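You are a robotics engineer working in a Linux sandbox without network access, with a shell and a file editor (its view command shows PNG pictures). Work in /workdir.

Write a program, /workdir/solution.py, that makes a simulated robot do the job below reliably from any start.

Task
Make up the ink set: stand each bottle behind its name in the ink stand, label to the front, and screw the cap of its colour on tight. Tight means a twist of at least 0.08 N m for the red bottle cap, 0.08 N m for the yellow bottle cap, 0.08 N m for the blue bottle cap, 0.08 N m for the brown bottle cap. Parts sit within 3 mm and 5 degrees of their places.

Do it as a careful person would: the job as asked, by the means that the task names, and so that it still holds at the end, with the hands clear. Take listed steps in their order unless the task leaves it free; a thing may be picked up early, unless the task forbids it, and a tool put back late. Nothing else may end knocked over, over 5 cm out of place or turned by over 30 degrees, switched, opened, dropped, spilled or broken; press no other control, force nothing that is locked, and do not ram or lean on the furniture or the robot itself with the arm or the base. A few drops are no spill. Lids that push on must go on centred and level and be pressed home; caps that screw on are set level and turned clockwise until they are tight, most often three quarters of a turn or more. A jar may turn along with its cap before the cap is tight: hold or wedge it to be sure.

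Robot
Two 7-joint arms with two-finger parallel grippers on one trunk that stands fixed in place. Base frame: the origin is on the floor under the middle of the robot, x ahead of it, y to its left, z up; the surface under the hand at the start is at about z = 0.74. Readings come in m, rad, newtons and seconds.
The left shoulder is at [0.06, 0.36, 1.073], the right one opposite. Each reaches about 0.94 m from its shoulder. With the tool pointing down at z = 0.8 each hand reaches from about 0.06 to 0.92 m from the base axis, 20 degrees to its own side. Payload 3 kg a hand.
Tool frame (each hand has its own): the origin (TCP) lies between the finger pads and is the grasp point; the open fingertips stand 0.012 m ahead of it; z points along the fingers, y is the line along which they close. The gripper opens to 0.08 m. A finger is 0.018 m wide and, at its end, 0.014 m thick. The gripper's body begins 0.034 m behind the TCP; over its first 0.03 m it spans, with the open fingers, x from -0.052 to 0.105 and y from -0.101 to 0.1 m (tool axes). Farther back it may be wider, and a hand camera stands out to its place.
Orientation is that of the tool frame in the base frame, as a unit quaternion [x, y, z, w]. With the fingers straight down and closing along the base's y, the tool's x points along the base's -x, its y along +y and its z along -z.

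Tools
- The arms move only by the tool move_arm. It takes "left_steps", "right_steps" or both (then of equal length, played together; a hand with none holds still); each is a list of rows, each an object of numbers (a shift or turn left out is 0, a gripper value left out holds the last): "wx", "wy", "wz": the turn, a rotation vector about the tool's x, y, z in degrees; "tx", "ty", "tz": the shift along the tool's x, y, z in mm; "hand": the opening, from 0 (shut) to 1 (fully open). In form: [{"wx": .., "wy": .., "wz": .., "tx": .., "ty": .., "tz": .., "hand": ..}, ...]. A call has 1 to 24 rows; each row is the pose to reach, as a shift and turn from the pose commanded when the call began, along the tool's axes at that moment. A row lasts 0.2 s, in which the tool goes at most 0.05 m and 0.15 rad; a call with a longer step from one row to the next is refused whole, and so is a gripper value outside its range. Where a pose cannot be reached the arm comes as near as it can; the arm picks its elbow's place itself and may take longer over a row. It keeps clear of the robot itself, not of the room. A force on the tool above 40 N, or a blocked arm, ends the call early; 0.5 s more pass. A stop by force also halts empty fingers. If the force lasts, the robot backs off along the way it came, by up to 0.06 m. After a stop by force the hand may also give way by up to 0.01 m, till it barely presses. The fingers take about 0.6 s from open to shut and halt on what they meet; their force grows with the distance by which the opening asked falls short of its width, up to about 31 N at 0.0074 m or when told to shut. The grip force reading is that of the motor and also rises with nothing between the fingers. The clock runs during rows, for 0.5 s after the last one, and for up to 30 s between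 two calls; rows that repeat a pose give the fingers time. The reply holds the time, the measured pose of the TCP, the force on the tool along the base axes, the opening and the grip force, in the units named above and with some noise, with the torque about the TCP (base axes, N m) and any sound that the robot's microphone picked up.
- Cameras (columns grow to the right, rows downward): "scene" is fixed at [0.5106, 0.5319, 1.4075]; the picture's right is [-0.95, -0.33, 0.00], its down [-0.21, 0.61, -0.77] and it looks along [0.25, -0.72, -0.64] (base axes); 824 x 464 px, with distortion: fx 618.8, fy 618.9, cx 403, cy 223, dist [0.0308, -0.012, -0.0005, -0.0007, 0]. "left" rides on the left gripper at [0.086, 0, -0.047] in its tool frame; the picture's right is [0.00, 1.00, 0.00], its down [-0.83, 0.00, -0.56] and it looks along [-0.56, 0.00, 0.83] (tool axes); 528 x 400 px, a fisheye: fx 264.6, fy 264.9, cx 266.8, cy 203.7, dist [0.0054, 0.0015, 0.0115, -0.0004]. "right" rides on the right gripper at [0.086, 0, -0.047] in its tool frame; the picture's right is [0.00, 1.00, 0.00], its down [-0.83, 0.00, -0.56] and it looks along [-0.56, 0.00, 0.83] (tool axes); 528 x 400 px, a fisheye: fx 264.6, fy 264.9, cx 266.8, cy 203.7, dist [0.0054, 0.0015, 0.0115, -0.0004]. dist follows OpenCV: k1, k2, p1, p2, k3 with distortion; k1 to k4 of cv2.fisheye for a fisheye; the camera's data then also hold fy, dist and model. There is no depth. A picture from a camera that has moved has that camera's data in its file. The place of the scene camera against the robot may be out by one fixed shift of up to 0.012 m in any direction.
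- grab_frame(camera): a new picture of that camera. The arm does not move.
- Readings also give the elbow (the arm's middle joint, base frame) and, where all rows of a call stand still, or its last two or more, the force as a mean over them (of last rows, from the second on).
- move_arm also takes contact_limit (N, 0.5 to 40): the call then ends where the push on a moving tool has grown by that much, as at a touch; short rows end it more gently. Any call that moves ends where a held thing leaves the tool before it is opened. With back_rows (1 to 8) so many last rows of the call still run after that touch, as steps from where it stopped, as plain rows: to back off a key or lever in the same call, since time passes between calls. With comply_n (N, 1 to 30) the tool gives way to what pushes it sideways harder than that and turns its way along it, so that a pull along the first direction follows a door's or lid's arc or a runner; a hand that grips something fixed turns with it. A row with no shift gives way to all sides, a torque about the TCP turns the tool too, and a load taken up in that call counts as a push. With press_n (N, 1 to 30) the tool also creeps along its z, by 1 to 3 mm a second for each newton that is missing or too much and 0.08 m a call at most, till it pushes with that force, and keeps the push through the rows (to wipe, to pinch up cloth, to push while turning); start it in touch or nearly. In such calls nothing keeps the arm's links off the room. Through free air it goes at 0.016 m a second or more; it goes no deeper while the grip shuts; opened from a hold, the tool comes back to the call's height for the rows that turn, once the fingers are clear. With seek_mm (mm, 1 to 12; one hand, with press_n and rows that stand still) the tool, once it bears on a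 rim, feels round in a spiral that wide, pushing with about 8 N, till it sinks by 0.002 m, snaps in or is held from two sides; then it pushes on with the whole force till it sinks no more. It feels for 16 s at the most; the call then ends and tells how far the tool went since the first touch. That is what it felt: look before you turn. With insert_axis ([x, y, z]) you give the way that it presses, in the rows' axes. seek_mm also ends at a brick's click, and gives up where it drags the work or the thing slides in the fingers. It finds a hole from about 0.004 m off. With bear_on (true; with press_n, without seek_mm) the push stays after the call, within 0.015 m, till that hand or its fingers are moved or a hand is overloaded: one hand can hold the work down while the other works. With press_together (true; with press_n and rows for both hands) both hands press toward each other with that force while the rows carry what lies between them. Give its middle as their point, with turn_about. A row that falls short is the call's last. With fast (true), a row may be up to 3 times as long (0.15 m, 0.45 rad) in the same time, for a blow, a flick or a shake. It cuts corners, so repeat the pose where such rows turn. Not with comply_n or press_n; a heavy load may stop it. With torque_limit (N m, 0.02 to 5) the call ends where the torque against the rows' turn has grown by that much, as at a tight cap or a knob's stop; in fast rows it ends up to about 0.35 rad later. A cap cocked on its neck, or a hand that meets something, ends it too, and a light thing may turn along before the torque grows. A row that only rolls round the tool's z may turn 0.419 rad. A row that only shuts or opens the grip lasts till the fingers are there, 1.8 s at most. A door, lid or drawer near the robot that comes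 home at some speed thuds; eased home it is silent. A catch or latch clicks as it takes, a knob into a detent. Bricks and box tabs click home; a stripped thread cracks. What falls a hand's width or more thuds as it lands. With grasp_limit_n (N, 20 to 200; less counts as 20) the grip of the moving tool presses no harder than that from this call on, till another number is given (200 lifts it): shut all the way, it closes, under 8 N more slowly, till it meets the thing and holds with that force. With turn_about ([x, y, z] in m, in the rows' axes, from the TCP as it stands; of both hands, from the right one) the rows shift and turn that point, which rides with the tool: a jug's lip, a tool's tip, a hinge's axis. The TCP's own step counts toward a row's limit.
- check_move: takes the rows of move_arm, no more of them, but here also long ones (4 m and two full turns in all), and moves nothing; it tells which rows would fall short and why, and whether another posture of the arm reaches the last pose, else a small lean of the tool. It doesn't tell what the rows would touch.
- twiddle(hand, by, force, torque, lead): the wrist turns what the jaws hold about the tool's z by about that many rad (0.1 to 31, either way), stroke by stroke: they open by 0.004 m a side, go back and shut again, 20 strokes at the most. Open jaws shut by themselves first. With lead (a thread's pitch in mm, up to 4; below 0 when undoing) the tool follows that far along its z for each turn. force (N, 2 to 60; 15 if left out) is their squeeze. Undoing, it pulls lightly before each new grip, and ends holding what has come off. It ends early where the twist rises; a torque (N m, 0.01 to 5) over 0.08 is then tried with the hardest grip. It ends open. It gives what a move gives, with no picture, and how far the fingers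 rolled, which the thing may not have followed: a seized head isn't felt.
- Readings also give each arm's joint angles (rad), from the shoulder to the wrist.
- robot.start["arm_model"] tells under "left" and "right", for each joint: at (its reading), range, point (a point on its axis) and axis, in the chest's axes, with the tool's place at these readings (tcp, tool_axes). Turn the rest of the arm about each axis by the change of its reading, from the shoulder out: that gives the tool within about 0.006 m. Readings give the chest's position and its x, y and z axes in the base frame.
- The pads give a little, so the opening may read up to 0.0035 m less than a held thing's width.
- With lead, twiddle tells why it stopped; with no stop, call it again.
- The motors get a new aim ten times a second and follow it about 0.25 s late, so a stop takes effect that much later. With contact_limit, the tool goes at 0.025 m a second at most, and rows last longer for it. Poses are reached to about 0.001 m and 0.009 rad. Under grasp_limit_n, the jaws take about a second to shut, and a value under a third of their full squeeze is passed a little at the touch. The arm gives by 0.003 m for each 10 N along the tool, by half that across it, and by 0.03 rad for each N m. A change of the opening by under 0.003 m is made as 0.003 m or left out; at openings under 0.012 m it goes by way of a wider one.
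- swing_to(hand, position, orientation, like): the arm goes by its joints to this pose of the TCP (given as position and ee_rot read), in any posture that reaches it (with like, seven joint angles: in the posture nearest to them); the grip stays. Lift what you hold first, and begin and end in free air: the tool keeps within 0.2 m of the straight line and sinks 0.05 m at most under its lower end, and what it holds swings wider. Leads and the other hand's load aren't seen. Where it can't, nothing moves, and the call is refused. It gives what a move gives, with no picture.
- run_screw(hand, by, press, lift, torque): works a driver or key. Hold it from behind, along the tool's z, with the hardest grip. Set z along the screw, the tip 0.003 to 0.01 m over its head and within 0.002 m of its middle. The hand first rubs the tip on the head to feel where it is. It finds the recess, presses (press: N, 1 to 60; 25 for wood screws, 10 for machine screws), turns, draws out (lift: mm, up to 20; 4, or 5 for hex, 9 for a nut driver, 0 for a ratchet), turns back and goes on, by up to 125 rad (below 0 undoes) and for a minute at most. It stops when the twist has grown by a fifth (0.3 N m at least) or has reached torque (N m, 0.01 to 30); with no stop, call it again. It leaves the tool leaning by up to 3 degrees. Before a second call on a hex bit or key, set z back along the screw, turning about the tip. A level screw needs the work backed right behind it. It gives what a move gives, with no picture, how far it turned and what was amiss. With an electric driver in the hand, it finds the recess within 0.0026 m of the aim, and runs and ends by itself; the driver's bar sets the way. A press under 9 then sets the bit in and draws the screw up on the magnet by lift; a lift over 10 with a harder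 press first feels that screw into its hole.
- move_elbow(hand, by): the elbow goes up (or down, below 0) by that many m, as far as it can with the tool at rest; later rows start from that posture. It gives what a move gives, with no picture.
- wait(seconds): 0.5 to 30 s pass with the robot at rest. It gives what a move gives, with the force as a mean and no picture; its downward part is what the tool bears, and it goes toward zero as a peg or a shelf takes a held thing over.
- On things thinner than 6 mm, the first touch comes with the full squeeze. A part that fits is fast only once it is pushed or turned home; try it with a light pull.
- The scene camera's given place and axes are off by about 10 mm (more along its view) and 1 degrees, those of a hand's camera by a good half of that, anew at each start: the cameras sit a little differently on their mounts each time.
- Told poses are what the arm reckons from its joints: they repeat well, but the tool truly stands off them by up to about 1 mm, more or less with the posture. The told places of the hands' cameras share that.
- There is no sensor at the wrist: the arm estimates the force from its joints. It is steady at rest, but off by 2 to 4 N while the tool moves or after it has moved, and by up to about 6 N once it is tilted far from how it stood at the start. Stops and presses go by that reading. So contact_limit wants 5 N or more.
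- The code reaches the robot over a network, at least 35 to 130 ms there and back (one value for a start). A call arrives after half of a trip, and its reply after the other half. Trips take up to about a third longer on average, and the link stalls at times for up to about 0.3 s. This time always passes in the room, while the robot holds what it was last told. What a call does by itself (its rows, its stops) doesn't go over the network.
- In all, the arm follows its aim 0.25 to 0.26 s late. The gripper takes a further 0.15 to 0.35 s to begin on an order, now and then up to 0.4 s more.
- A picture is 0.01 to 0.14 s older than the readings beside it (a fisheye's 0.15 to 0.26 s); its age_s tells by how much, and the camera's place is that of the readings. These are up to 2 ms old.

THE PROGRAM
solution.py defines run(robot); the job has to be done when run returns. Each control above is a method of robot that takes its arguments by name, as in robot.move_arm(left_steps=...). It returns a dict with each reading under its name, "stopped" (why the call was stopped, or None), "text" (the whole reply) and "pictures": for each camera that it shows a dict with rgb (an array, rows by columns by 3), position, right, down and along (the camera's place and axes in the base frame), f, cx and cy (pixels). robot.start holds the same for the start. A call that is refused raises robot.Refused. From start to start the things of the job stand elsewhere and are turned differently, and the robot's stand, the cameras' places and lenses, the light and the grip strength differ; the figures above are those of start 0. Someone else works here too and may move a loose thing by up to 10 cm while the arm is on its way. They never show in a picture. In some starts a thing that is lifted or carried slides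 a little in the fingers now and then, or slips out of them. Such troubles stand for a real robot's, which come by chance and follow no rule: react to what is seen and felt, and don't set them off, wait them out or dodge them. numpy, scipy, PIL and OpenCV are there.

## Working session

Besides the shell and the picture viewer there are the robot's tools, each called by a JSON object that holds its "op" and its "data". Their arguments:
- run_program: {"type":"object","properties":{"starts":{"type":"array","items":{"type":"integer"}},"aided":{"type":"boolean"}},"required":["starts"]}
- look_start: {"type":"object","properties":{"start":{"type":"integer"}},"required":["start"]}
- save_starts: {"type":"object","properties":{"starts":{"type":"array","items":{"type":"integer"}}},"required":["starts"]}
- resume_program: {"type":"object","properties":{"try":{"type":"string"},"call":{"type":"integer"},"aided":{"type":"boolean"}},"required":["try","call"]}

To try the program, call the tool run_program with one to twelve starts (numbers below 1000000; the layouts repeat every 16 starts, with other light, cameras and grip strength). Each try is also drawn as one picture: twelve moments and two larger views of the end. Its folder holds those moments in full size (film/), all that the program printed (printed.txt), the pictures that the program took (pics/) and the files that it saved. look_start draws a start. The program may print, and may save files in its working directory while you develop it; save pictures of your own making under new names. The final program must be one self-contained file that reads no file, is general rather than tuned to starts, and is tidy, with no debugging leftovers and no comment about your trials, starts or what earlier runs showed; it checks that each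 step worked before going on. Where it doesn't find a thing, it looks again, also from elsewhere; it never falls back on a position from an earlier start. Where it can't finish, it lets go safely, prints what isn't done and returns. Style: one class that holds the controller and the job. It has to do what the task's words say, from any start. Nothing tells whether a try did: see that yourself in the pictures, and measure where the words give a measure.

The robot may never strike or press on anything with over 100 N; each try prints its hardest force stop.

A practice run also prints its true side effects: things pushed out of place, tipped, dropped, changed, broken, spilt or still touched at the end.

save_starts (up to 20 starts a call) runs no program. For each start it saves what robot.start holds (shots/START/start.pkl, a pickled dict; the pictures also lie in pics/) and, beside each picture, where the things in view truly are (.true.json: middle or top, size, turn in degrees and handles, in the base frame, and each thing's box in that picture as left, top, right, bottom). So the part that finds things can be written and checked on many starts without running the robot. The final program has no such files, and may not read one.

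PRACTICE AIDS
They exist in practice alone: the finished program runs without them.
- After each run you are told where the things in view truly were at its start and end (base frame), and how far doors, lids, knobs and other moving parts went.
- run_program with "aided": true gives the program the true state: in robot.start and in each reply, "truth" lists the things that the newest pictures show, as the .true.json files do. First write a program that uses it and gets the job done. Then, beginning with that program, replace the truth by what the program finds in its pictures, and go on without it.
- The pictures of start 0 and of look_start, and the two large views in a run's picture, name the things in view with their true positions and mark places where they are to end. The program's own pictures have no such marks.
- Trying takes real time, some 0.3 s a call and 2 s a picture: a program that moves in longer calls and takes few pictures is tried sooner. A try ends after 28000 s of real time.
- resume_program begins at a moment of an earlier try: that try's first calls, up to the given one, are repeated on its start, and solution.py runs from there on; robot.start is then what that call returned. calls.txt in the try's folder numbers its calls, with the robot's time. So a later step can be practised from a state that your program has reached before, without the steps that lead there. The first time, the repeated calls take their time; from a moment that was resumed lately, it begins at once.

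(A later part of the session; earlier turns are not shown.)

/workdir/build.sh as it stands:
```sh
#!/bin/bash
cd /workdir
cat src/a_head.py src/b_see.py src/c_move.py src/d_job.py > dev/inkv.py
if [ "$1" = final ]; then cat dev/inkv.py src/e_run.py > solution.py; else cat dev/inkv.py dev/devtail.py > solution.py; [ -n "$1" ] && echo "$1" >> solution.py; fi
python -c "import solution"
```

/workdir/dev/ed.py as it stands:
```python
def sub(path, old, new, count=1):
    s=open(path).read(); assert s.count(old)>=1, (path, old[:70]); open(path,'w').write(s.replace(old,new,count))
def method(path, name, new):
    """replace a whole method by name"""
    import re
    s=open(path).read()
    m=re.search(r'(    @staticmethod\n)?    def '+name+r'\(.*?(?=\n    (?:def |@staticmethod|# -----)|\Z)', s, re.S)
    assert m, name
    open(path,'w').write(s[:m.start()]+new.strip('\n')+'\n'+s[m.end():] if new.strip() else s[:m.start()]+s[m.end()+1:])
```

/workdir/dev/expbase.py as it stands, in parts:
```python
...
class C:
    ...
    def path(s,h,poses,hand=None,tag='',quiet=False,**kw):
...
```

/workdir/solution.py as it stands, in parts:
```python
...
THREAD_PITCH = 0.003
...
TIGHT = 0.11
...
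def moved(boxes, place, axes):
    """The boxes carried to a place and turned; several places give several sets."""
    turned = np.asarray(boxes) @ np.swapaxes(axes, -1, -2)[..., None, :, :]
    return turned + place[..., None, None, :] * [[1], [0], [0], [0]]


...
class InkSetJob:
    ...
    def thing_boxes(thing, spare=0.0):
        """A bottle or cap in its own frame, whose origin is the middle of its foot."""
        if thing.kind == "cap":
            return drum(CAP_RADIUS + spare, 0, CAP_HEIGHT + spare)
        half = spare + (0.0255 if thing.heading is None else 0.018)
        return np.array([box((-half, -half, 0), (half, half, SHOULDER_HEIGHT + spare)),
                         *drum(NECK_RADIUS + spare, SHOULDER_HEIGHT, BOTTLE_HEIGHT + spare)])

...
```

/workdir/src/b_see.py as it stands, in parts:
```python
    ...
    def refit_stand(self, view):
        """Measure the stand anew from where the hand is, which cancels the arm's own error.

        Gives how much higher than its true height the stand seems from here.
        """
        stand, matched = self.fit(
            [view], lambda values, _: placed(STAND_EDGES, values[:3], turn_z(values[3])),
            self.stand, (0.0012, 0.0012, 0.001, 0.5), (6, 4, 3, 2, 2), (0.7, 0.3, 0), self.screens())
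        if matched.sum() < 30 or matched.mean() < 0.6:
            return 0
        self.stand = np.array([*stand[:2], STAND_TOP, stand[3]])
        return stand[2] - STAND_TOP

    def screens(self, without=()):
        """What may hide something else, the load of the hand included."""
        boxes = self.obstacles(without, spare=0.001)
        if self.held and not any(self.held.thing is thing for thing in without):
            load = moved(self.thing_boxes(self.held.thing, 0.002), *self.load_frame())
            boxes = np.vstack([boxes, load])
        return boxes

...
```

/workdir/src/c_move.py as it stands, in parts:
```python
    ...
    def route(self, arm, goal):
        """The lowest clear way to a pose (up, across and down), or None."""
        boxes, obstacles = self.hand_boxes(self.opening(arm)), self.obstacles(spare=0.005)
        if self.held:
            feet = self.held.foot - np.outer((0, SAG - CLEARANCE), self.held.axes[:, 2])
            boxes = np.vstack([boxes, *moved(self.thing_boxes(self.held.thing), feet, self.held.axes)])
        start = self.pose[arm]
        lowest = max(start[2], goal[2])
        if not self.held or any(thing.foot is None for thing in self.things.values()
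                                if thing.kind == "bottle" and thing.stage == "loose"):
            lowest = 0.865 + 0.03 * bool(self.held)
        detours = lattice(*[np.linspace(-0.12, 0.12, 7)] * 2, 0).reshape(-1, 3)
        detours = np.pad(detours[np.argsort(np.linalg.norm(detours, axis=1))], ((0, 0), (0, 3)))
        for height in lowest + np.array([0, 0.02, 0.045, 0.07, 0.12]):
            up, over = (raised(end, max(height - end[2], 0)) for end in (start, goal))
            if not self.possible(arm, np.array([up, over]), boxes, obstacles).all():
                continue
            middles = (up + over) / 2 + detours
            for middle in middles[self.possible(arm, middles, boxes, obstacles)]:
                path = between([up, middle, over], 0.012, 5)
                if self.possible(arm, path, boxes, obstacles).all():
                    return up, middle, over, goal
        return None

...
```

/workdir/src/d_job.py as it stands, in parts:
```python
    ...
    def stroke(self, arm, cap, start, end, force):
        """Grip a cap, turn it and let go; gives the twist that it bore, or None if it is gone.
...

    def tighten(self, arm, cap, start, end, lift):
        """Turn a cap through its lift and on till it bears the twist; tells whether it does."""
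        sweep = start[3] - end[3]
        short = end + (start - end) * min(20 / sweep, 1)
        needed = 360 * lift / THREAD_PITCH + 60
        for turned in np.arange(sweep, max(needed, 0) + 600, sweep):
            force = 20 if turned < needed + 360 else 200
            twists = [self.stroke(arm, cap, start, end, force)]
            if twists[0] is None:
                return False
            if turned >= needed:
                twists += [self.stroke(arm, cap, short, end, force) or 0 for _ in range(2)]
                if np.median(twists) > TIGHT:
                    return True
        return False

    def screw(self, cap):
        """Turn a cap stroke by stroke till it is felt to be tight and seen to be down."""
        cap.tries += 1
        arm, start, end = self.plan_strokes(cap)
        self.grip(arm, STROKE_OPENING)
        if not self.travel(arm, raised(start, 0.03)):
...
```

{"op": "resume_program", "data": {"try": "019_start87", "call": 278, "aided": true}}

```text
start 87: the program ran to its end; ended at 547 s after 102 calls; force stops 0; side effects: none; picture: runs/020_start87/film.png
truly, at the start (base frame, m): madder ink bottle middle [0.771, 0.314, 0.775], turned -107.0 degrees; weld ink bottle middle [0.738, 0.083, 0.775], turned -97.0 degrees; woad ink bottle middle [0.684, 0.223, 0.775], turned -108.0 degrees; walnut ink bottle middle [0.842, 0.288, 0.775], turned -31.0 degrees; red bottle cap middle [0.799, -0.156, 0.748], turned 117.0 degrees; yellow bottle cap middle [0.736, -0.069, 0.748], turned 17.0 degrees; blue bottle cap middle [0.793, -0.23, 0.748], turned 31.0 degrees; brown bottle cap middle [0.677, -0.169, 0.748], turned -114.0 degrees; brush yoke middle [0.72, 0.47, 0.745], turned -87.0 degrees; pine brush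 head middle [0.85, 0.378, 0.786], turned -90.0 degrees; ink stand middle [0.83, 0.03, 0.754], turned -90.0 degrees; hemp brush head middle [0.85, 0.419, 0.786], turned -90.0 degrees; flax brush head middle [0.85, 0.46, 0.786], turned -90.0 degrees; mould divider middle [0.79, -0.565, 0.75], turned -87.0 degrees
truly, at the end (base frame, m): madder ink bottle middle [0.83, 0.108, 0.783], turned -91.0 degrees; weld ink bottle middle [0.83, 0.056, 0.783], turned -92.0 degrees; woad ink bottle middle [0.829, 0.004, 0.783], turned -90.0 degrees; walnut ink bottle middle [0.829, -0.048, 0.783], turned -91.0 degrees; red bottle cap middle [0.799, -0.156, 0.748], turned 117.0 degrees; yellow bottle cap middle [0.83, 0.056, 0.813], turned 6.0 degrees; blue bottle cap middle [0.793, -0.23, 0.748], turned 31.0 degrees; brown bottle cap middle [0.677, -0.169, 0.748], turned -114.0 degrees; ink stand middle [0.83, 0.03, 0.754], turned -90.0 degrees; ink set leaflet middle [1.013, 0.127, 0.873], turned -84.0 degrees; pine brush head middle [0.85, 0.378, 0.786], turned -90.0 degrees; hemp brush head middle [0.85, 0.419, 0.786], turned -90.0 degrees; grooved cheek middle [0.66, -0.635, 0.75], turned -90.0 degrees; grooved cheek middle [0.708, -0.635, 0.75], turned 90.0 degrees; flax brush head middle [0.85, 0.46, 0.786], turned -90.0 degrees; mould divider middle [0.79, -0.565, 0.75], turned -87.0 degrees
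70 20 20 19.1 0.0266 Tz [0.0, 0.03, 0.01, 0.03, -0.09] rot 0.21 [ 0.    0.11  0.06 -0.17  0.    0.11 -0.11] F [-0.5, -2.4, 0.6] [0.1, -2.7, 0.9]
-70 20 200 24.0 0.0266 Tz [0.03, 0.05, 0.02, 0.02, -0.04] rot 0.19 [ 0.    0.11  0.   -0.06  0.    0.06 -0.11] F [-1.9, -1.4, 1.1] [-0.7, -1.4, 0.6]
-70 20 None 0.2 0.0366 Tz [0.08, -0.06, -0.07, -0.06, -0.06] rot 0.22 [ 0.    0.   -0.06  0.    0.   -0.11  0.17] F [0.7, 0.0, 0.9] [0.9, 0.1, 0.5]
-70 20 20 19.1 0.0266 Tz [0.1, 0.06, 0.05, 0.05, 0.01] rot 0.27 [-0.11  0.    0.    0.11  0.    0.    0.  ] F [-1.4, 0.3, 1.5] [0.3, 0.0, 1.1]
-70 20 200 23.9 0.0266 Tz [-0.05, 0.2, 0.19, 0.19, -0.01] rot -0.07 [-0.11  0.    0.11 -0.11  0.11  0.23 -0.46] F [-3.1, -0.3, 0.5] [-1.1, 0.0, -1.0]
-20 20 None 0.0 0.0366 Tz [0.14, -0.06, -0.05, -0.05, -0.05] rot 0.35 [0.   0.   0.   0.   0.11 0.   0.17] F [-0.1, -0.3, 0.3] [0.1, -0.2, 0.3]
-20 20 20 19.2 0.0266 Tz [0.02, 0.29, 0.26, 0.26, 0.06] rot -0.08 [-0.17 -0.11  0.23  0.11  0.   -0.11 -0.57] F [-1.8, -1.4, -1.0] [-1.8, -1.9, -0.9]
-20 20 200 23.9 0.0266 Tz [0.13, 0.24, 0.22, 0.23, 0.04] rot -0.1 [-0.17  0.    0.23  0.    0.    0.   -0.52] F [-0.9, -1.6, 0.7] [-0.7, -1.6, 0.4]
-20 20 None 0.1 0.0366 Tz [-0.02, -0.01, -0.04, -0.04, -0.04] rot 0.25 [ 0.    0.   -0.11  0.    0.11  0.    0.29] F [-0.6, -2.7, -0.5] [-0.3, -3.1, 0.2]
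-20 20 20 19.3 0.0268 Tz [-0.12, 0.28, 0.26, 0.27, 0.14] rot 0.39 [ 0.    0.    0.    0.23  0.   -0.11  0.  ] F [-0.5, 0.6, 0.9] [0.4, -0.7, 0.6]
-20 20 200 24.1 0.0266 Tz [0.09, 0.37, 0.33, 0.33, 0.08] rot 0.15 [-0.11  0.    0.17  0.    0.    0.   -0.52] F [0.5, -3.3, 0.9] [0.1, -3.2, 0.7]
-70 4 None 0.1 0.0366 Tz [-0.09, 0.01, 0.0, 0.01, 0.0] rot 0.28 [0.   0.   0.   0.06 0.   0.   0.  ] F [-0.9, -0.8, -0.4] [-0.9, -0.8, -0.4]
-70 4 20 18.6 0.0266 Tz [0.02, 0.09, 0.09, 0.09, -0.02] rot 0.21 [ 0.    0.11  0.11 -0.17  0.    0.11 -0.29] F [-1.4, 0.7, 0.1] [-0.2, -0.5, 0.1]
-70 4 200 24.0 0.0266 Tz [-0.01, 0.15, 0.15, 0.14, -0.02] rot -0.06 [-0.11  0.11  0.11 -0.17  0.    0.23 -0.57] F [-2.2, 0.5, 1.3] [-1.1, -0.3, 1.4]
-70 4 None 0.1 0.0367 Tz [-0.1, -0.12, -0.05, -0.05, -0.05] rot 0.19 [ 0.    0.11  0.   -0.11  0.    0.11  0.  ] F [-0.8, 0.2, 2.3] [-1.1, 0.3, 1.9]
-70 4 20 19.2 0.0266 Tz [0.07, 0.08, 0.08, 0.08, -0.03] rot -0.07 [ 0.    0.11  0.   -0.4   0.    0.29 -0.52] F [-2.5, 0.5, 1.2] [-1.4, -0.5, 0.9]
-70 4 200 24.2 0.0266 Tz [0.05, 0.26, 0.22, 0.21, 0.05] rot 0.1 [ 0.    0.11  0.06 -0.34  0.    0.17 -0.52] F [-2.0, 0.2, 1.1] [-0.6, -0.6, 1.4]
```

```bash
cd /workdir && cat > /tmp/e5.py <<'EOF'
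import sys; sys.path.insert(0,'dev')
from ed import *
method('src/d_job.py','tighten','''
    def tighten(self, arm, cap, start, end, lift):
        """Turn a cap through its lift and on till it bears the twist; tells whether it does.

        Friction in the arm hides some of the twist, so it is felt at three angles of the wrist.
        """
        sweep = start[3] - end[3]
        short = (end - start) * min(20 / sweep, 1)
        needed = 360 * lift / THREAD_PITCH + 60
        for turned in np.arange(sweep, max(needed, 0) + 600, sweep):
            force = 20 if turned < needed + 360 else 200
            twists = [self.stroke(arm, cap, start, end, force)]
            if twists[0] is None:
                return False
            if turned >= needed:
                twists += [self.stroke(arm, cap, pose, pose + short, force) or 0
                           for pose in ((start + end - short) / 2, start)]
                if np.median(twists) > TIGHT:
                    return True
        return False
''')
sub('src/b_see.py','''            self.stand, (0.0012, 0.0012, 0.001, 0.5), (6, 4, 3, 2, 2), (0.7, 0.3, 0), self.screens())''','''            self.stand, (0.0012, 0.0012, 0.001, 0.5), (6, 4, 3, 2, 2), (0.7, 0.3, 0),
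            self.screens())''')
sub('src/c_move.py','''            boxes = np.vstack([boxes, *moved(self.thing_boxes(self.held.thing), feet, self.held.axes)])''','''            load = moved(self.thing_boxes(self.held.thing), feet, self.held.axes)
            boxes = np.vstack([boxes, *load])''')
EOF
python /tmp/e5.py && ./build.sh final && awk 'length>100 {print FILENAME": "FNR": "length}' solution.py; wc -l solution.py; python - <<'EOF'
import re
s=open('/workdir/solution.py').read()
for n in re.findall(r'^([A-Z_]+) =',s,re.M)+re.findall(r'def (\w+)',s):
    if len(re.findall(r'\b'+n+r'\b',s))<2: print('unused',n)
EOF
python -m pyflakes solution.py 2>&1 | head; ./build.sh
```

```text
1407 solution.py
unused __init__
python3.13: No module named pyflakes
```

{"op": "run_program", "data": {"starts": [89,90,91,93,94,95,96,97,98,99,100,103], "aided": true}}

```text
start 89: the program ran to its end; ended at 776 s after 452 calls; force stops 0; side effects: none; picture: runs/021_start89/film.png
truly, at the start (base frame, m): madder ink bottle middle [0.739, 0.264, 0.775], turned 104.0 degrees; weld ink bottle middle [0.594, 0.07, 0.775], turned -171.0 degrees; woad ink bottle middle [0.586, 0.157, 0.775], turned -71.0 degrees; walnut ink bottle middle [0.729, 0.184, 0.775], turned -138.0 degrees; red bottle cap middle [0.54, -0.23, 0.748], turned -81.0 degrees; yellow bottle cap middle [0.622, -0.065, 0.748], turned 94.0 degrees; blue bottle cap middle [0.691, -0.272, 0.748], turned -46.0 degrees; brown bottle cap middle [0.57, -0.108, 0.748], turned -76.0 degrees; brush yoke middle [0.62, 0.42, 0.745], turned -87.0 degrees; pine brush head middle [0.75, 0.328, 0.786], turned -90.0 degrees; hemp brush head middle [0.75, 0.369, 0.786], turned -90.0 degrees; flax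 brush head middle [0.75, 0.41, 0.786], turned -90.0 degrees; heather brush head middle [0.75, 0.451, 0.786], turned -90.0 degrees; ink stand middle [0.73, -0.02, 0.754], turned -90.0 degrees; rush brush head middle [0.75, 0.492, 0.786], turned -90.0 degrees
truly, at the end (base frame, m): madder ink bottle middle [0.73, 0.058, 0.783], turned -92.0 degrees; weld ink bottle middle [0.73, 0.006, 0.783], turned -92.0 degrees; woad ink bottle middle [0.73, -0.046, 0.783], turned -92.0 degrees; walnut ink bottle middle [0.73, -0.098, 0.783], turned -92.0 degrees; red bottle cap middle [0.73, 0.058, 0.813], turned -73.0 degrees; yellow bottle cap middle [0.73, 0.006, 0.813], turned 102.0 degrees; blue bottle cap middle [0.73, -0.046, 0.813], turned -28.0 degrees; brown bottle cap middle [0.73, -0.098, 0.813], turned -87.0 degrees; brush yoke middle [0.62, 0.42, 0.745], turned -87.0 degrees; rush brush head middle [0.75, 0.492, 0.786], turned -90.0 degrees; heather brush head middle [0.75, 0.451, 0.786], turned -90.0 degrees; flax brush head middle [0.75, 0.41, 0.786], turned -90.0 degrees; grooved cheek middle [0.56, -0.685, 0.75], turned -90.0 degrees; hemp brush head middle [0.75, 0.369, 0.786], turned -90.0 degrees; grooved cheek middle [0.608, -0.685, 0.75], turned 90.0 degrees; mould divider middle [0.69, -0.615, 0.75], turned -87.0 degrees
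{'SLID ': 3, 'TRUE SLIDE': 1, 'DROPPED': 0, 'NO ROUTE': 0, 'NOT SEEN': 0, 'PICK = False': 0, 'LOOK_FROM': 6, 'LOWER': 11} The ink set is made up.

start 90: the program ran to its end; ended at 782 s after 442 calls; force stops 0; side effects: none; picture: runs/021_start90/film.png
truly, at the start (base frame, m): madder ink bottle middle [0.735, 0.281, 0.775], turned -71.0 degrees; weld ink bottle middle [0.674, -0.01, 0.775], turned -103.0 degrees; woad ink bottle middle [0.65, 0.148, 0.775], turned 40.0 degrees; walnut ink bottle middle [0.82, 0.231, 0.775], turned -90.0 degrees; red bottle cap middle [0.6, -0.161, 0.748], turned -115.0 degrees; yellow bottle cap middle [0.692, -0.146, 0.748], turned 71.0 degrees; blue bottle cap middle [0.752, -0.259, 0.748], turned -95.0 degrees; brown bottle cap middle [0.644, -0.218, 0.748], turned -64.0 degrees; ink stand middle [0.78, -0.02, 0.754], turned -90.0 degrees; mould divider middle [0.74, -0.615, 0.75], turned -87.0 degrees; pine brush head middle [0.8, 0.328, 0.786], turned -90.0 degrees; brush yoke middle [0.67, 0.42, 0.745], turned -87.0 degrees; hemp brush head middle [0.8, 0.369, 0.786], turned -90.0 degrees
truly, at the end (base frame, m): madder ink bottle middle [0.78, 0.058, 0.783], turned -92.0 degrees; weld ink bottle middle [0.78, 0.006, 0.783], turned -92.0 degrees; woad ink bottle middle [0.78, -0.046, 0.783], turned -92.0 degrees; walnut ink bottle middle [0.78, -0.098, 0.783], turned -92.0 degrees; red bottle cap middle [0.78, 0.058, 0.813], turned -99.0 degrees; yellow bottle cap middle [0.78, 0.006, 0.813], turned 79.0 degrees; blue bottle cap middle [0.78, -0.046, 0.813], turned -86.0 degrees; brown bottle cap middle [0.78, -0.098, 0.813], turned -56.0 degrees; brush yoke middle [0.67, 0.42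, 0.745], turned -87.0 degrees; grooved cheek middle [0.61, -0.685, 0.75], turned -90.0 degrees; grooved cheek middle [0.658, -0.685, 0.75], turned 90.0 degrees; rush brush head middle [0.8, 0.492, 0.786], turned -90.0 degrees; heather brush head middle [0.8, 0.451, 0.786], turned -90.0 degrees; flax brush head middle [0.8, 0.41, 0.786], turned -90.0 degrees; mould divider middle [0.74, -0.615, 0.75], turned -87.0 degrees; hemp brush head middle [0.8, 0.369, 0.786], turned -90.0 degrees
{'SLID ': 0, 'TRUE SLIDE': 0, 'DROPPED': 0, 'NO ROUTE': 0, 'NOT SEEN': 0, 'PICK = False': 0, 'LOOK_FROM': 4, 'LOWER': 10} The ink set is made up.

start 91: the program ran to its end; ended at 1006 s after 591 calls; force stops 0; side effects: none; picture: runs/021_start91/film.png
truly, at the start (base frame, m): madder ink bottle middle [0.692, 0.36, 0.775], turned -110.0 degrees; weld ink bottle middle [0.7, 0.142, 0.775], turned 102.0 degrees; woad ink bottle middle [0.66, 0.254, 0.775], turned -92.0 degrees; walnut ink bottle middle [0.724, 0.25, 0.775], turned -108.0 degrees; red bottle cap middle [0.641, -0.197, 0.748], turned -86.0 degrees; yellow bottle cap middle [0.665, 0.038, 0.748], turned -65.0 degrees; blue bottle cap middle [0.721, -0.121, 0.748], turned -122.0 degrees; brown bottle cap middle [0.627, -0.022, 0.748], turned -94.0 degrees; brush yoke middle [0.67, 0.52, 0.745], turned -87.0 degrees; pine brush head middle [0.8, 0.428, 0.786], turned -90.0 degrees; hemp brush head middle [0.8, 0.469, 0.786], turned -90.0 degrees; flax brush head middle [0.8, 0.51, 0.786], turned -90.0 degrees; heather brush head middle [0.8, 0.551, 0.786], turned -90.0 degrees; mould divider middle [0.74, -0.515, 0.75], turned -87.0 degrees; rush brush head middle [0.8, 0.592, 0.786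], turned -90.0 degrees; ink stand middle [0.78, 0.08, 0.754], turned -90.0 degrees
truly, at the end (base frame, m): madder ink bottle middle [0.78, 0.158, 0.783], turned -92.0 degrees; weld ink bottle middle [0.78, 0.106, 0.783], turned -92.0 degrees; woad ink bottle middle [0.78, 0.054, 0.783], turned -92.0 degrees; walnut ink bottle middle [0.701, 0.254, 0.758], turned -121.0 degrees; red bottle cap middle [0.78, 0.158, 0.813], turned -67.0 degrees; yellow bottle cap middle [0.78, 0.106, 0.813], turned -67.0 degrees; blue bottle cap middle [0.78, 0.054, 0.813], turned -114.0 degrees; brown bottle cap middle [0.627, -0.022, 0.748], turned -94.0 degrees; grooved cheek middle [0.61, -0.585, 0.75], turned -90.0 degrees; brush yoke middle [0.67, 0.52, 0.745], turned -87.0 degrees; grooved cheek middle [0.658, -0.585, 0.75], turned 90.0 degrees; mould divider middle [0.74, -0.515, 0.75], turned -87.0 degrees; mould divider middle [0.74, -0.562, 0.75], turned -92.0 degrees; hemp brush head middle [0.8, 0.469, 0.786], turned -90.0 degrees; flax brush head middle [0.8, 0.51, 0.786], turned -90.0 degrees; pine brush head middle [0.8, 0.428, 0.786], turned -90.0 degrees
{'SLID ': 0, 'TRUE SLIDE': 1, 'DROPPED': 1, 'NO ROUTE': 0, 'NOT SEEN': 0, 'PICK = False': 4, 'LOOK_FROM': 80, 'LOWER': 6} Not done: the brown bottle is not in its pocket; the brown cap is not screwed on tight

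start 93: the program ran to its end; ended at 904 s after 542 calls; force stops 0; side effects: none; picture: runs/021_start93/film.png
truly, at the start (base frame, m): madder ink bottle middle [0.605, 0.345, 0.775], turned 37.0 degrees; weld ink bottle middle [0.55, 0.034, 0.775], turned -122.0 degrees; woad ink bottle middle [0.631, 0.199, 0.775], turned -122.0 degrees; walnut ink bottle middle [0.734, 0.272, 0.775], turned -107.0 degrees; red bottle cap middle [0.629, -0.177, 0.748], turned -53.0 degrees; yellow bottle cap middle [0.627, 0.054, 0.748], turned 144.0 degrees; blue bottle cap middle [0.659, -0.037, 0.748], turned -118.0 degrees; brown bottle cap middle [0.561, -0.094, 0.748], turned -116.0 degrees; pine brush head middle [0.75, 0.428, 0.786], turned -90.0 degrees
truly, at the end (base frame, m): madder ink bottle middle [0.73, 0.159, 0.783], turned -92.0 degrees; weld ink bottle middle [0.73, 0.107, 0.783], turned -92.0 degrees; woad ink bottle middle [0.73, 0.055, 0.783], turned -92.0 degrees; walnut ink bottle middle [0.73, 0.003, 0.783], turned -92.0 degrees; red bottle cap middle [0.73, 0.159, 0.813], turned -36.0 degrees; yellow bottle cap middle [0.73, 0.107, 0.813], turned 142.0 degrees; blue bottle cap middle [0.73, 0.055, 0.813], turned -110.0 degrees; brown bottle cap middle [0.73, 0.003, 0.813], turned -118.0 degrees; grooved cheek middle [0.56, -0.585, 0.75], turned -90.0 degrees; brush yoke middle [0.62, 0.52, 0.745], turned -87.0 degrees; grooved cheek middle [0.608, -0.585, 0.75], turned 90.0 degrees; mould divider middle [0.69, -0.515, 0.75], turned -87.0 degrees; hemp brush head middle [0.75, 0.469, 0.786], turned -90.0 degrees; flax brush head middle [0.75, 0.51, 0.786], turned -90.0 degrees; mould divider middle [0.69, -0.562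, 0.75], turned -92.0 degrees; pine brush head middle [0.75, 0.428, 0.786], turned -90.0 degrees
{'SLID ': 1, 'TRUE SLIDE': 0, 'DROPPED': 0, 'NO ROUTE': 0, 'NOT SEEN': 0, 'PICK = False': 1, 'LOOK_FROM': 9, 'LOWER': 9} The ink set is made up.

start 94: the program ran to its end; ended at 1037 s after 598 calls; force stops 0; side effects: none; picture: runs/021_start94/film.png
truly, at the start (base frame, m): madder ink bottle middle [0.654, 0.148, 0.775], turned -67.0 degrees; weld ink bottle middle [0.667, -0.014, 0.775], turned -16.0 degrees; woad ink bottle middle [0.711, 0.051, 0.775], turned -68.0 degrees; walnut ink bottle middle [0.752, 0.16, 0.775], turned -98.0 degrees; red bottle cap middle [0.62, -0.232, 0.748], turned 45.0 degrees; yellow bottle cap middle [0.709, -0.091, 0.748], turned -24.0 degrees; blue bottle cap middle [0.65, -0.161, 0.748], turned 116.0 degrees; brown bottle cap middle [0.702, -0.299, 0.748], turned -115.0 degrees; brush yoke middle [0.67, 0.37, 0.745], turned -87.0 degrees; pine brush head middle [0.8, 0.278, 0.786], turned -90.0 degrees; ink stand middle [0.78, -0.07, 0.754], turned -90.0 degrees; hemp brush head middle [0.8, 0.319, 0.786], turned -90.0 degrees; flax brush head middle [0.8, 0.36, 0.786], turned -90.0 degrees
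truly, at the end (base frame, m): madder ink bottle middle [0.78, 0.008, 0.783], turned -92.0 degrees; weld ink bottle middle [0.78, -0.044, 0.783], turned -92.0 degrees; woad ink bottle middle [0.78, -0.096, 0.783], turned -92.0 degrees; walnut ink bottle middle [0.78, -0.148, 0.783], turned -92.0 degrees; red bottle cap middle [0.78, 0.008, 0.813], turned 64.0 degrees; yellow bottle cap middle [0.78, -0.044, 0.813], turned -6.0 degrees; blue bottle cap middle [0.78, -0.096, 0.813], turned 115.0 degrees; brown bottle cap middle [0.78, -0.148, 0.813], turned -106.0 degrees; brush yoke middle [0.67, 0.37, 0.745], turned -87.0 degrees; rush brush head middle [0.8, 0.442, 0.786], turned -90.0 degrees; heather brush head middle [0.8, 0.401, 0.786], turned -90.0 degrees; grooved cheek middle [0.61, -0.735, 0.75], turned -90.0 degrees; flax brush head middle [0.8, 0.36, 0.786], turned -90.0 degrees; grooved cheek middle [0.658, -0.735, 0.75], turned 90.0 degrees; mould divider middle [0.74, -0.665, 0.75], turned -87.0 degrees; hemp brush head middle [0.8, 0.319, 0.786], turned -90.0 degrees
{'SLID ': 1, 'TRUE SLIDE': 0, 'DROPPED': 0, 'NO ROUTE': 0, 'NOT SEEN': 0, 'PICK = False': 0, 'LOOK_FROM': 2, 'LOWER': 10} The ink set is made up.

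start 95: the program ran to its end; ended at 846 s after 489 calls; force stops 0; side effects: none; picture: runs/021_start95/film.png
truly, at the start (base frame, m): madder ink bottle middle [0.702, 0.283, 0.775], turned -79.0 degrees; weld ink bottle middle [0.668, -0.006, 0.775], turned -117.0 degrees; woad ink bottle middle [0.693, 0.126, 0.775], turned -90.0 degrees; walnut ink bottle middle [0.758, 0.215, 0.775], turned -85.0 degrees; red bottle cap middle [0.598, -0.081, 0.748], turned -87.0 degrees; yellow bottle cap middle [0.603, -0.014, 0.748], turned 153.0 degrees; blue bottle cap middle [0.714, -0.09, 0.748], turned -50.0 degrees; brown bottle cap middle [0.737, -0.174, 0.748], turned -125.0 degrees; pine brush head middle [0.8, 0.378, 0.786], turned -90.0 degrees; hemp brush head middle [0.8, 0.419, 0.786], turned -90.0 degrees; flax brush head middle [0.8, 0.46, 0.786], turned -90.0 degrees; brush yoke middle [0.67, 0.47, 0.745], turned -87.0 degrees; heather brush head middle [0.8, 0.501, 0.786], turned -90.0 degrees; ink set leaflet middle [0.95, 0.142, 0.873], turned -87.0 degrees; ink stand middle [0.78, 0.03, 0.754], turned -90.0 degrees; rush brush head middle [0.8, 0.542, 0.786], turned -90.0 degrees
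truly, at the end (base frame, m): madder ink bottle middle [0.78, 0.109, 0.783], turned -92.0 degrees; weld ink bottle middle [0.78, 0.057, 0.783], turned -92.0 degrees; woad ink bottle middle [0.78, 0.005, 0.783], turned -92.0 degrees; walnut ink bottle middle [0.78, -0.047, 0.783], turned -92.0 degrees; red bottle cap middle [0.78, 0.109, 0.813], turned -69.0 degrees; yellow bottle cap middle [0.78, 0.057, 0.813], turned 161.0 degrees; blue bottle cap middle [0.78, 0.005, 0.813], turned -32.0 degrees; brown bottle cap middle [0.78, -0.047, 0.813], turned -127.0 degrees; brush yoke middle [0.67, 0.47, 0.745], turned -87.0 degrees; grooved cheek middle [0.61, -0.635, 0.75], turned -90.0 degrees; grooved cheek middle [0.658, -0.635, 0.75], turned 90.0 degrees; mould divider middle [0.74, -0.565, 0.75], turned -87.0 degrees; flax brush head middle [0.8, 0.46, 0.786], turned -90.0 degrees; heather brush head middle [0.8, 0.501, 0.786], turned -90.0 degrees; hemp brush head middle [0.8, 0.419, 0.786], turned -90.0 degrees; rush brush head middle [0.8, 0.542, 0.786], turned -90.0 degrees
{'SLID ': 2, 'TRUE SLIDE': 0, 'DROPPED': 0, 'NO ROUTE': 0, 'NOT SEEN': 0, 'PICK = False': 0, 'LOOK_FROM': 3, 'LOWER': 9} The ink set is made up.

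start 96: the program ran to its end; ended at 910 s after 533 calls; force stops 0; side effects: none; picture: runs/021_start96/film.png
truly, at the start (base frame, m): madder ink bottle middle [0.744, 0.178, 0.775], turned -94.0 degrees; weld ink bottle middle [0.694, -0.018, 0.775], turned 112.0 degrees; woad ink bottle middle [0.675, 0.059, 0.775], turned -84.0 degrees; walnut ink bottle middle [0.821, 0.181, 0.775], turned 19.0 degrees; red bottle cap middle [0.698, -0.299, 0.748], turned -114.0 degrees; yellow bottle cap middle [0.702, -0.152, 0.748], turned 76.0 degrees; blue bottle cap middle [0.78, -0.23, 0.748], turned -58.0 degrees; brown bottle cap middle [0.753, -0.144, 0.748], turned -75.0 degrees; brush yoke middle [0.72, 0.37, 0.745], turned -87.0 degrees; pine brush head middle [0.85, 0.278, 0.786], turned -90.0 degrees; hemp brush head middle [0.85, 0.319, 0.786], turned -90.0 degrees; flax brush head middle [0.85, 0.36, 0.786], turned -90.0 degrees; heather brush head middle [0.85, 0.401, 0.786], turned -90.0 degrees; rush brush head middle [0.85, 0.442, 0.786], turned -90.0 degrees; ink stand middle [0.83, -0.07, 0.754], turned -90.0 degrees; mould divider middle [0.79, -0.665, 0.75], turned -87.0 degrees
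truly, at the end (base frame, m): madder ink bottle middle [0.83, 0.008, 0.783], turned -90.0 degrees; weld ink bottle middle [0.83, -0.044, 0.783], turned -92.0 degrees; woad ink bottle middle [0.83, -0.096, 0.783], turned -92.0 degrees; walnut ink bottle middle [0.83, -0.148, 0.783], turned -92.0 degrees; red bottle cap middle [0.83, 0.008, 0.813], turned -94.0 degrees; yellow bottle cap middle [0.83, -0.044, 0.813], turned 74.0 degrees; blue bottle cap middle [0.83, -0.096, 0.813], turned -70.0 degrees; brown bottle cap middle [0.83, -0.148, 0.813], turned -56.0 degrees; brush yoke middle [0.72, 0.37, 0.745], turned -87.0 degrees; grooved cheek middle [0.66, -0.735, 0.75], turned -90.0 degrees; rush brush head middle [0.85, 0.442, 0.786], turned -90.0 degrees; heather brush head middle [0.85, 0.401, 0.786], turned -90.0 degrees; grooved cheek middle [0.708, -0.735, 0.75], turned 90.0 degrees
{'SLID ': 0, 'TRUE SLIDE': 0, 'DROPPED': 0, 'NO ROUTE': 0, 'NOT SEEN': 0, 'PICK = False': 0, 'LOOK_FROM': 8, 'LOWER': 11} The ink set is made up.

start 97: the program ran to its end; ended at 822 s after 467 calls; force stops 0; side effects: none; picture: runs/021_start97/film.png
truly, at the start (base frame, m): madder ink bottle middle [0.656, 0.204, 0.775], turned -70.0 degrees; weld ink bottle middle [0.659, 0.025, 0.775], turned -104.0 degrees; woad ink bottle middle [0.635, 0.12, 0.775], turned -73.0 degrees; walnut ink bottle middle [0.712, 0.109, 0.775], turned -77.0 degrees; red bottle cap middle [0.55, -0.241, 0.748], turned -66.0 degrees; yellow bottle cap middle [0.622, -0.162, 0.748], turned -98.0 degrees; blue bottle cap middle [0.709, -0.253, 0.748], turned -107.0 degrees; brown bottle cap middle [0.661, -0.208, 0.748], turned -91.0 degrees; pine brush head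 middle [0.75, 0.278, 0.786], turned -90.0 degrees; hemp brush head middle [0.75, 0.319, 0.786], turned -90.0 degrees; brush yoke middle [0.62, 0.37, 0.745], turned -87.0 degrees; flax brush head middle [0.75, 0.36, 0.786], turned -90.0 degrees; heather brush head middle [0.75, 0.401, 0.786], turned -90.0 degrees; ink stand middle [0.73, -0.07, 0.754], turned -90.0 degrees; rush brush head middle [0.75, 0.442, 0.786], turned -90.0 degrees
truly, at the end (base frame, m): madder ink bottle middle [0.73, 0.009, 0.783], turned -92.0 degrees; weld ink bottle middle [0.73, -0.043, 0.783], turned -92.0 degrees; woad ink bottle middle [0.73, -0.095, 0.783], turned -92.0 degrees; walnut ink bottle middle [0.73, -0.147, 0.783], turned -92.0 degrees; red bottle cap middle [0.73, 0.009, 0.813], turned -49.0 degrees; yellow bottle cap middle [0.73, -0.043, 0.813], turned -90.0 degrees; blue bottle cap middle [0.73, -0.095, 0.813], turned -129.0 degrees; brown bottle cap middle [0.73, -0.147, 0.813], turned -82.0 degrees; brush yoke middle [0.62, 0.37, 0.745], turned -87.0 degrees; rush brush head middle [0.75, 0.442, 0.786], turned -90.0 degrees; heather brush head middle [0.75, 0.401, 0.786], turned -90.0 degrees; flax brush head middle [0.75, 0.36, 0.786], turned -90.0 degrees; hemp brush head middle [0.75, 0.319, 0.786], turned -90.0 degrees; grooved cheek middle [0.56, -0.735, 0.75], turned -90.0 degrees; mould divider middle [0.69, -0.665, 0.75], turned -87.0 degrees; grooved cheek middle [0.608, -0.735, 0.75], turned 90.0 degrees
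{'SLID ': 0, 'TRUE SLIDE': 0, 'DROPPED': 0, 'NO ROUTE': 0, 'NOT SEEN': 0, 'PICK = False': 0, 'LOOK_FROM': 2, 'LOWER': 8} The ink set is made up.

start 98: the program ran to its end; ended at 896 s after 515 calls; force stops 0; side effects: none; picture: runs/021_start98/film.png
truly, at the start (base frame, m): madder ink bottle middle [0.769, 0.318, 0.775], turned -76.0 degrees; weld ink bottle middle [0.738, 0.098, 0.775], turned 107.0 degrees; woad ink bottle middle [0.647, 0.09, 0.775], turned -112.0 degrees; walnut ink bottle middle [0.67, 0.167, 0.775], turned -23.0 degrees; red bottle cap middle [0.664, -0.126, 0.748], turned -110.0 degrees; yellow bottle cap middle [0.671, 0.001, 0.748], turned 108.0 degrees; blue bottle cap middle [0.822, -0.198, 0.748], turned -55.0 degrees; brown bottle cap middle [0.741, -0.054, 0.748], turned -122.0 degrees; brush yoke middle [0.72, 0.47, 0.745], turned -87.0 degrees
truly, at the end (base frame, m): madder ink bottle middle [0.83, 0.108, 0.783], turned -92.0 degrees; weld ink bottle middle [0.83, 0.056, 0.783], turned -92.0 degrees; woad ink bottle middle [0.83, 0.004, 0.783], turned -92.0 degrees; walnut ink bottle middle [0.83, -0.048, 0.783], turned -91.0 degrees; red bottle cap middle [0.83, 0.108, 0.813], turned -92.0 degrees; yellow bottle cap middle [0.83, 0.056, 0.813], turned 116.0 degrees; blue bottle cap middle [0.83, 0.004, 0.813], turned -40.0 degrees; brown bottle cap middle [0.83, -0.048, 0.813], turned -123.0 degrees; grooved cheek middle [0.66, -0.635, 0.75], turned -90.0 degrees; brush yoke middle [0.72, 0.47, 0.745], turned -87.0 degrees; grooved cheek middle [0.708, -0.635, 0.75], turned 90.0 degrees; mould divider middle [0.79, -0.565, 0.75], turned -87.0 degrees; flax brush head middle [0.85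, 0.46, 0.786], turned -90.0 degrees; heather brush head middle [0.85, 0.501, 0.786], turned -90.0 degrees; mould divider middle [0.79, -0.612, 0.75], turned -92.0 degrees; hemp brush head middle [0.85, 0.419, 0.786], turned -90.0 degrees
{'SLID ': 3, 'TRUE SLIDE': 2, 'DROPPED': 0, 'NO ROUTE': 0, 'NOT SEEN': 0, 'PICK = False': 1, 'LOOK_FROM': 7, 'LOWER': 12} The ink set is made up.

start 99: the program ran to its end; ended at 810 s after 456 calls; force stops 0; side effects: none; picture: runs/021_start99/film.png
truly, at the start (base frame, m): madder ink bottle middle [0.627, 0.294, 0.775], turned 61.0 degrees; weld ink bottle middle [0.664, 0.088, 0.775], turned -2.0 degrees; woad ink bottle middle [0.696, 0.241, 0.775], turned -74.0 degrees; walnut ink bottle middle [0.792, 0.208, 0.775], turned -83.0 degrees; red bottle cap middle [0.592, -0.136, 0.748], turned -122.0 degrees; yellow bottle cap middle [0.614, 0.032, 0.748], turned -63.0 degrees; blue bottle cap middle [0.621, -0.212, 0.748], turned 28.0 degrees; brown bottle cap middle [0.695, -0.067, 0.748], turned 133.0 degrees; pine brush head middle [0.8, 0.378, 0.786], turned -90.0 degrees; hemp brush head middle [0.8, 0.419, 0.786], turned -90.0 degrees; brush yoke middle [0.67, 0.47, 0.745], turned -87.0 degrees; flax brush head middle [0.8, 0.46, 0.786], turned -90.0 degrees; heather brush head middle [0.8, 0.501, 0.786], turned -90.0 degrees; rush brush head middle [0.8, 0.542, 0.786], turned -90.0 degrees; ink stand middle [0.78, 0.03, 0.754], turned -90.0 degrees
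truly, at the end (base frame, m): madder ink bottle middle [0.78, 0.109, 0.783], turned -92.0 degrees; weld ink bottle middle [0.78, 0.057, 0.783], turned -92.0 degrees; woad ink bottle middle [0.78, 0.005, 0.783], turned -92.0 degrees; walnut ink bottle middle [0.78, -0.047, 0.783], turned -92.0 degrees; red bottle cap middle [0.78, 0.109, 0.813], turned -104.0 degrees; yellow bottle cap middle [0.78, 0.057, 0.813], turned -54.0 degrees; blue bottle cap middle [0.78, 0.005, 0.813], turned 47.0 degrees; brown bottle cap middle [0.78, -0.047, 0.813], turned 131.0 degrees; brush yoke middle [0.67, 0.47, 0.745], turned -87.0 degrees; grooved cheek middle [0.61, -0.635, 0.75], turned -90.0 degrees; grooved cheek middle [0.658, -0.635, 0.75], turned 90.0 degrees; mould divider middle [0.74, -0.565, 0.75], turned -87.0 degrees; flax brush head middle [0.8, 0.46, 0.786], turned -90.0 degrees; heather brush head middle [0.8, 0.501, 0.786], turned -90.0 degrees; hemp brush head middle [0.8, 0.419, 0.786], turned -90.0 degrees; rush brush head middle [0.8, 0.542, 0.786], turned -90.0 degrees
{'SLID ': 1, 'TRUE SLIDE': 1, 'DROPPED': 0, 'NO ROUTE': 0, 'NOT SEEN': 0, 'PICK = False': 1, 'LOOK_FROM': 6, 'LOWER': 9} The ink set is made up.

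start 100: the program ran to its end; ended at 748 s after 427 calls; force stops 0; side effects: none; picture: runs/021_start100/film.png
truly, at the start (base frame, m): madder ink bottle middle [0.605, 0.349, 0.775], turned -76.0 degrees; weld ink bottle middle [0.616, 0.178, 0.775], turned -154.0 degrees; woad ink bottle middle [0.671, 0.283, 0.775], turned 68.0 degrees; walnut ink bottle middle [0.803, 0.372, 0.775], turned -100.0 degrees; red bottle cap middle [0.62, -0.06, 0.748], turned -63.0 degrees; yellow bottle cap middle [0.612, 0.05, 0.748], turned -112.0 degrees; blue bottle cap middle [0.755, -0.117, 0.748], turned -41.0 degrees; brown bottle cap middle [0.691, 0.008, 0.748], turned -58.0 degrees; pine brush head middle [0.8, 0.478, 0.786], turned -90.0 degrees; hemp brush head middle [0.8, 0.519, 0.786], turned -90.0 degrees; brush yoke middle [0.67, 0.57, 0.745], turned -87.0 degrees; flax brush head middle [0.8, 0.56, 0.786], turned -90.0 degrees; ink stand middle [0.78, 0.13, 0.754], turned -90.0 degrees; heather brush head middle [0.8, 0.601, 0.786], turned -90.0 degrees
truly, at the end (base frame, m): madder ink bottle middle [0.78, 0.208, 0.783], turned -92.0 degrees; weld ink bottle middle [0.78, 0.156, 0.783], turned -92.0 degrees; woad ink bottle middle [0.78, 0.104, 0.783], turned -92.0 degrees; walnut ink bottle middle [0.78, 0.052, 0.783], turned -92.0 degrees; red bottle cap middle [0.78, 0.208, 0.813], turned -34.0 degrees; yellow bottle cap middle [0.78, 0.156, 0.813], turned -103.0 degrees; blue bottle cap middle [0.78, 0.104, 0.813], turned -41.0 degrees; brown bottle cap middle [0.78, 0.052, 0.813], turned -79.0 degrees; grooved cheek middle [0.61, -0.535, 0.75], turned -90.0 degrees; grooved cheek middle [0.658, -0.535, 0.75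], turned 90.0 degrees; brush yoke middle [0.67, 0.57, 0.745], turned -87.0 degrees; mould divider middle [0.74, -0.465, 0.75], turned -87.0 degrees; mould divider middle [0.74, -0.512, 0.75], turned -92.0 degrees; mould divider middle [0.74, -0.559, 0.75], turned -88.0 degrees; pine brush head middle [0.8, 0.478, 0.786], turned -90.0 degrees; hemp brush head middle [0.8, 0.519, 0.786], turned -90.0 degrees
{'SLID ': 1, 'TRUE SLIDE': 1, 'DROPPED': 0, 'NO ROUTE': 0, 'NOT SEEN': 0, 'PICK = False': 1, 'LOOK_FROM': 1, 'LOWER': 9} The ink set is made up.

start 103: the program ran to its end; ended at 808 s after 482 calls; force stops 0; side effects: none; picture: runs/021_start103/film.png
truly, at the start (base frame, m): madder ink bottle middle [0.771, 0.314, 0.775], turned -107.0 degrees; weld ink bottle middle [0.738, 0.083, 0.775], turned -97.0 degrees; woad ink bottle middle [0.684, 0.223, 0.775], turned -108.0 degrees; walnut ink bottle middle [0.842, 0.288, 0.775], turned -31.0 degrees; red bottle cap middle [0.799, -0.156, 0.748], turned 117.0 degrees; yellow bottle cap middle [0.736, -0.069, 0.748], turned 17.0 degrees; blue bottle cap middle [0.793, -0.23, 0.748], turned 31.0 degrees; brown bottle cap middle [0.677, -0.169, 0.748], turned -114.0 degrees
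truly, at the end (base frame, m): madder ink bottle middle [0.83, 0.109, 0.783], turned -92.0 degrees; weld ink bottle middle [0.83, 0.057, 0.783], turned -91.0 degrees; woad ink bottle middle [0.83, 0.005, 0.783], turned -92.0 degrees; walnut ink bottle middle [0.83, -0.047, 0.783], turned -92.0 degrees; red bottle cap middle [0.83, 0.109, 0.813], turned 95.0 degrees; yellow bottle cap middle [0.83, 0.057, 0.813], turned 5.0 degrees; blue bottle cap middle [0.83, 0.005, 0.813], turned 49.0 degrees; brown bottle cap middle [0.83, -0.047, 0.813], turned -116.0 degrees; grooved cheek middle [0.66, -0.635, 0.75], turned -90.0 degrees; brush yoke middle [0.72, 0.47, 0.745], turned -87.0 degrees; grooved cheek middle [0.708, -0.635, 0.75], turned 90.0 degrees; mould divider middle [0.79, -0.565, 0.75], turned -87.0 degrees; heather brush head middle [0.85, 0.501, 0.786], turned -90.0 degrees; flax brush head middle [0.85, 0.46, 0.786], turned -90.0 degrees; mould divider middle [0.79, -0.612, 0.75], turned -92.0 degrees; rush brush head middle [0.85, 0.542, 0.786], turned -90.0 degrees
{'SLID ': 0, 'TRUE SLIDE': 0, 'DROPPED': 0, 'NO ROUTE': 0, 'NOT SEEN': 0, 'PICK = False': 1, 'LOOK_FROM': 3, 'LOWER': 9} The ink set is made up.
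```

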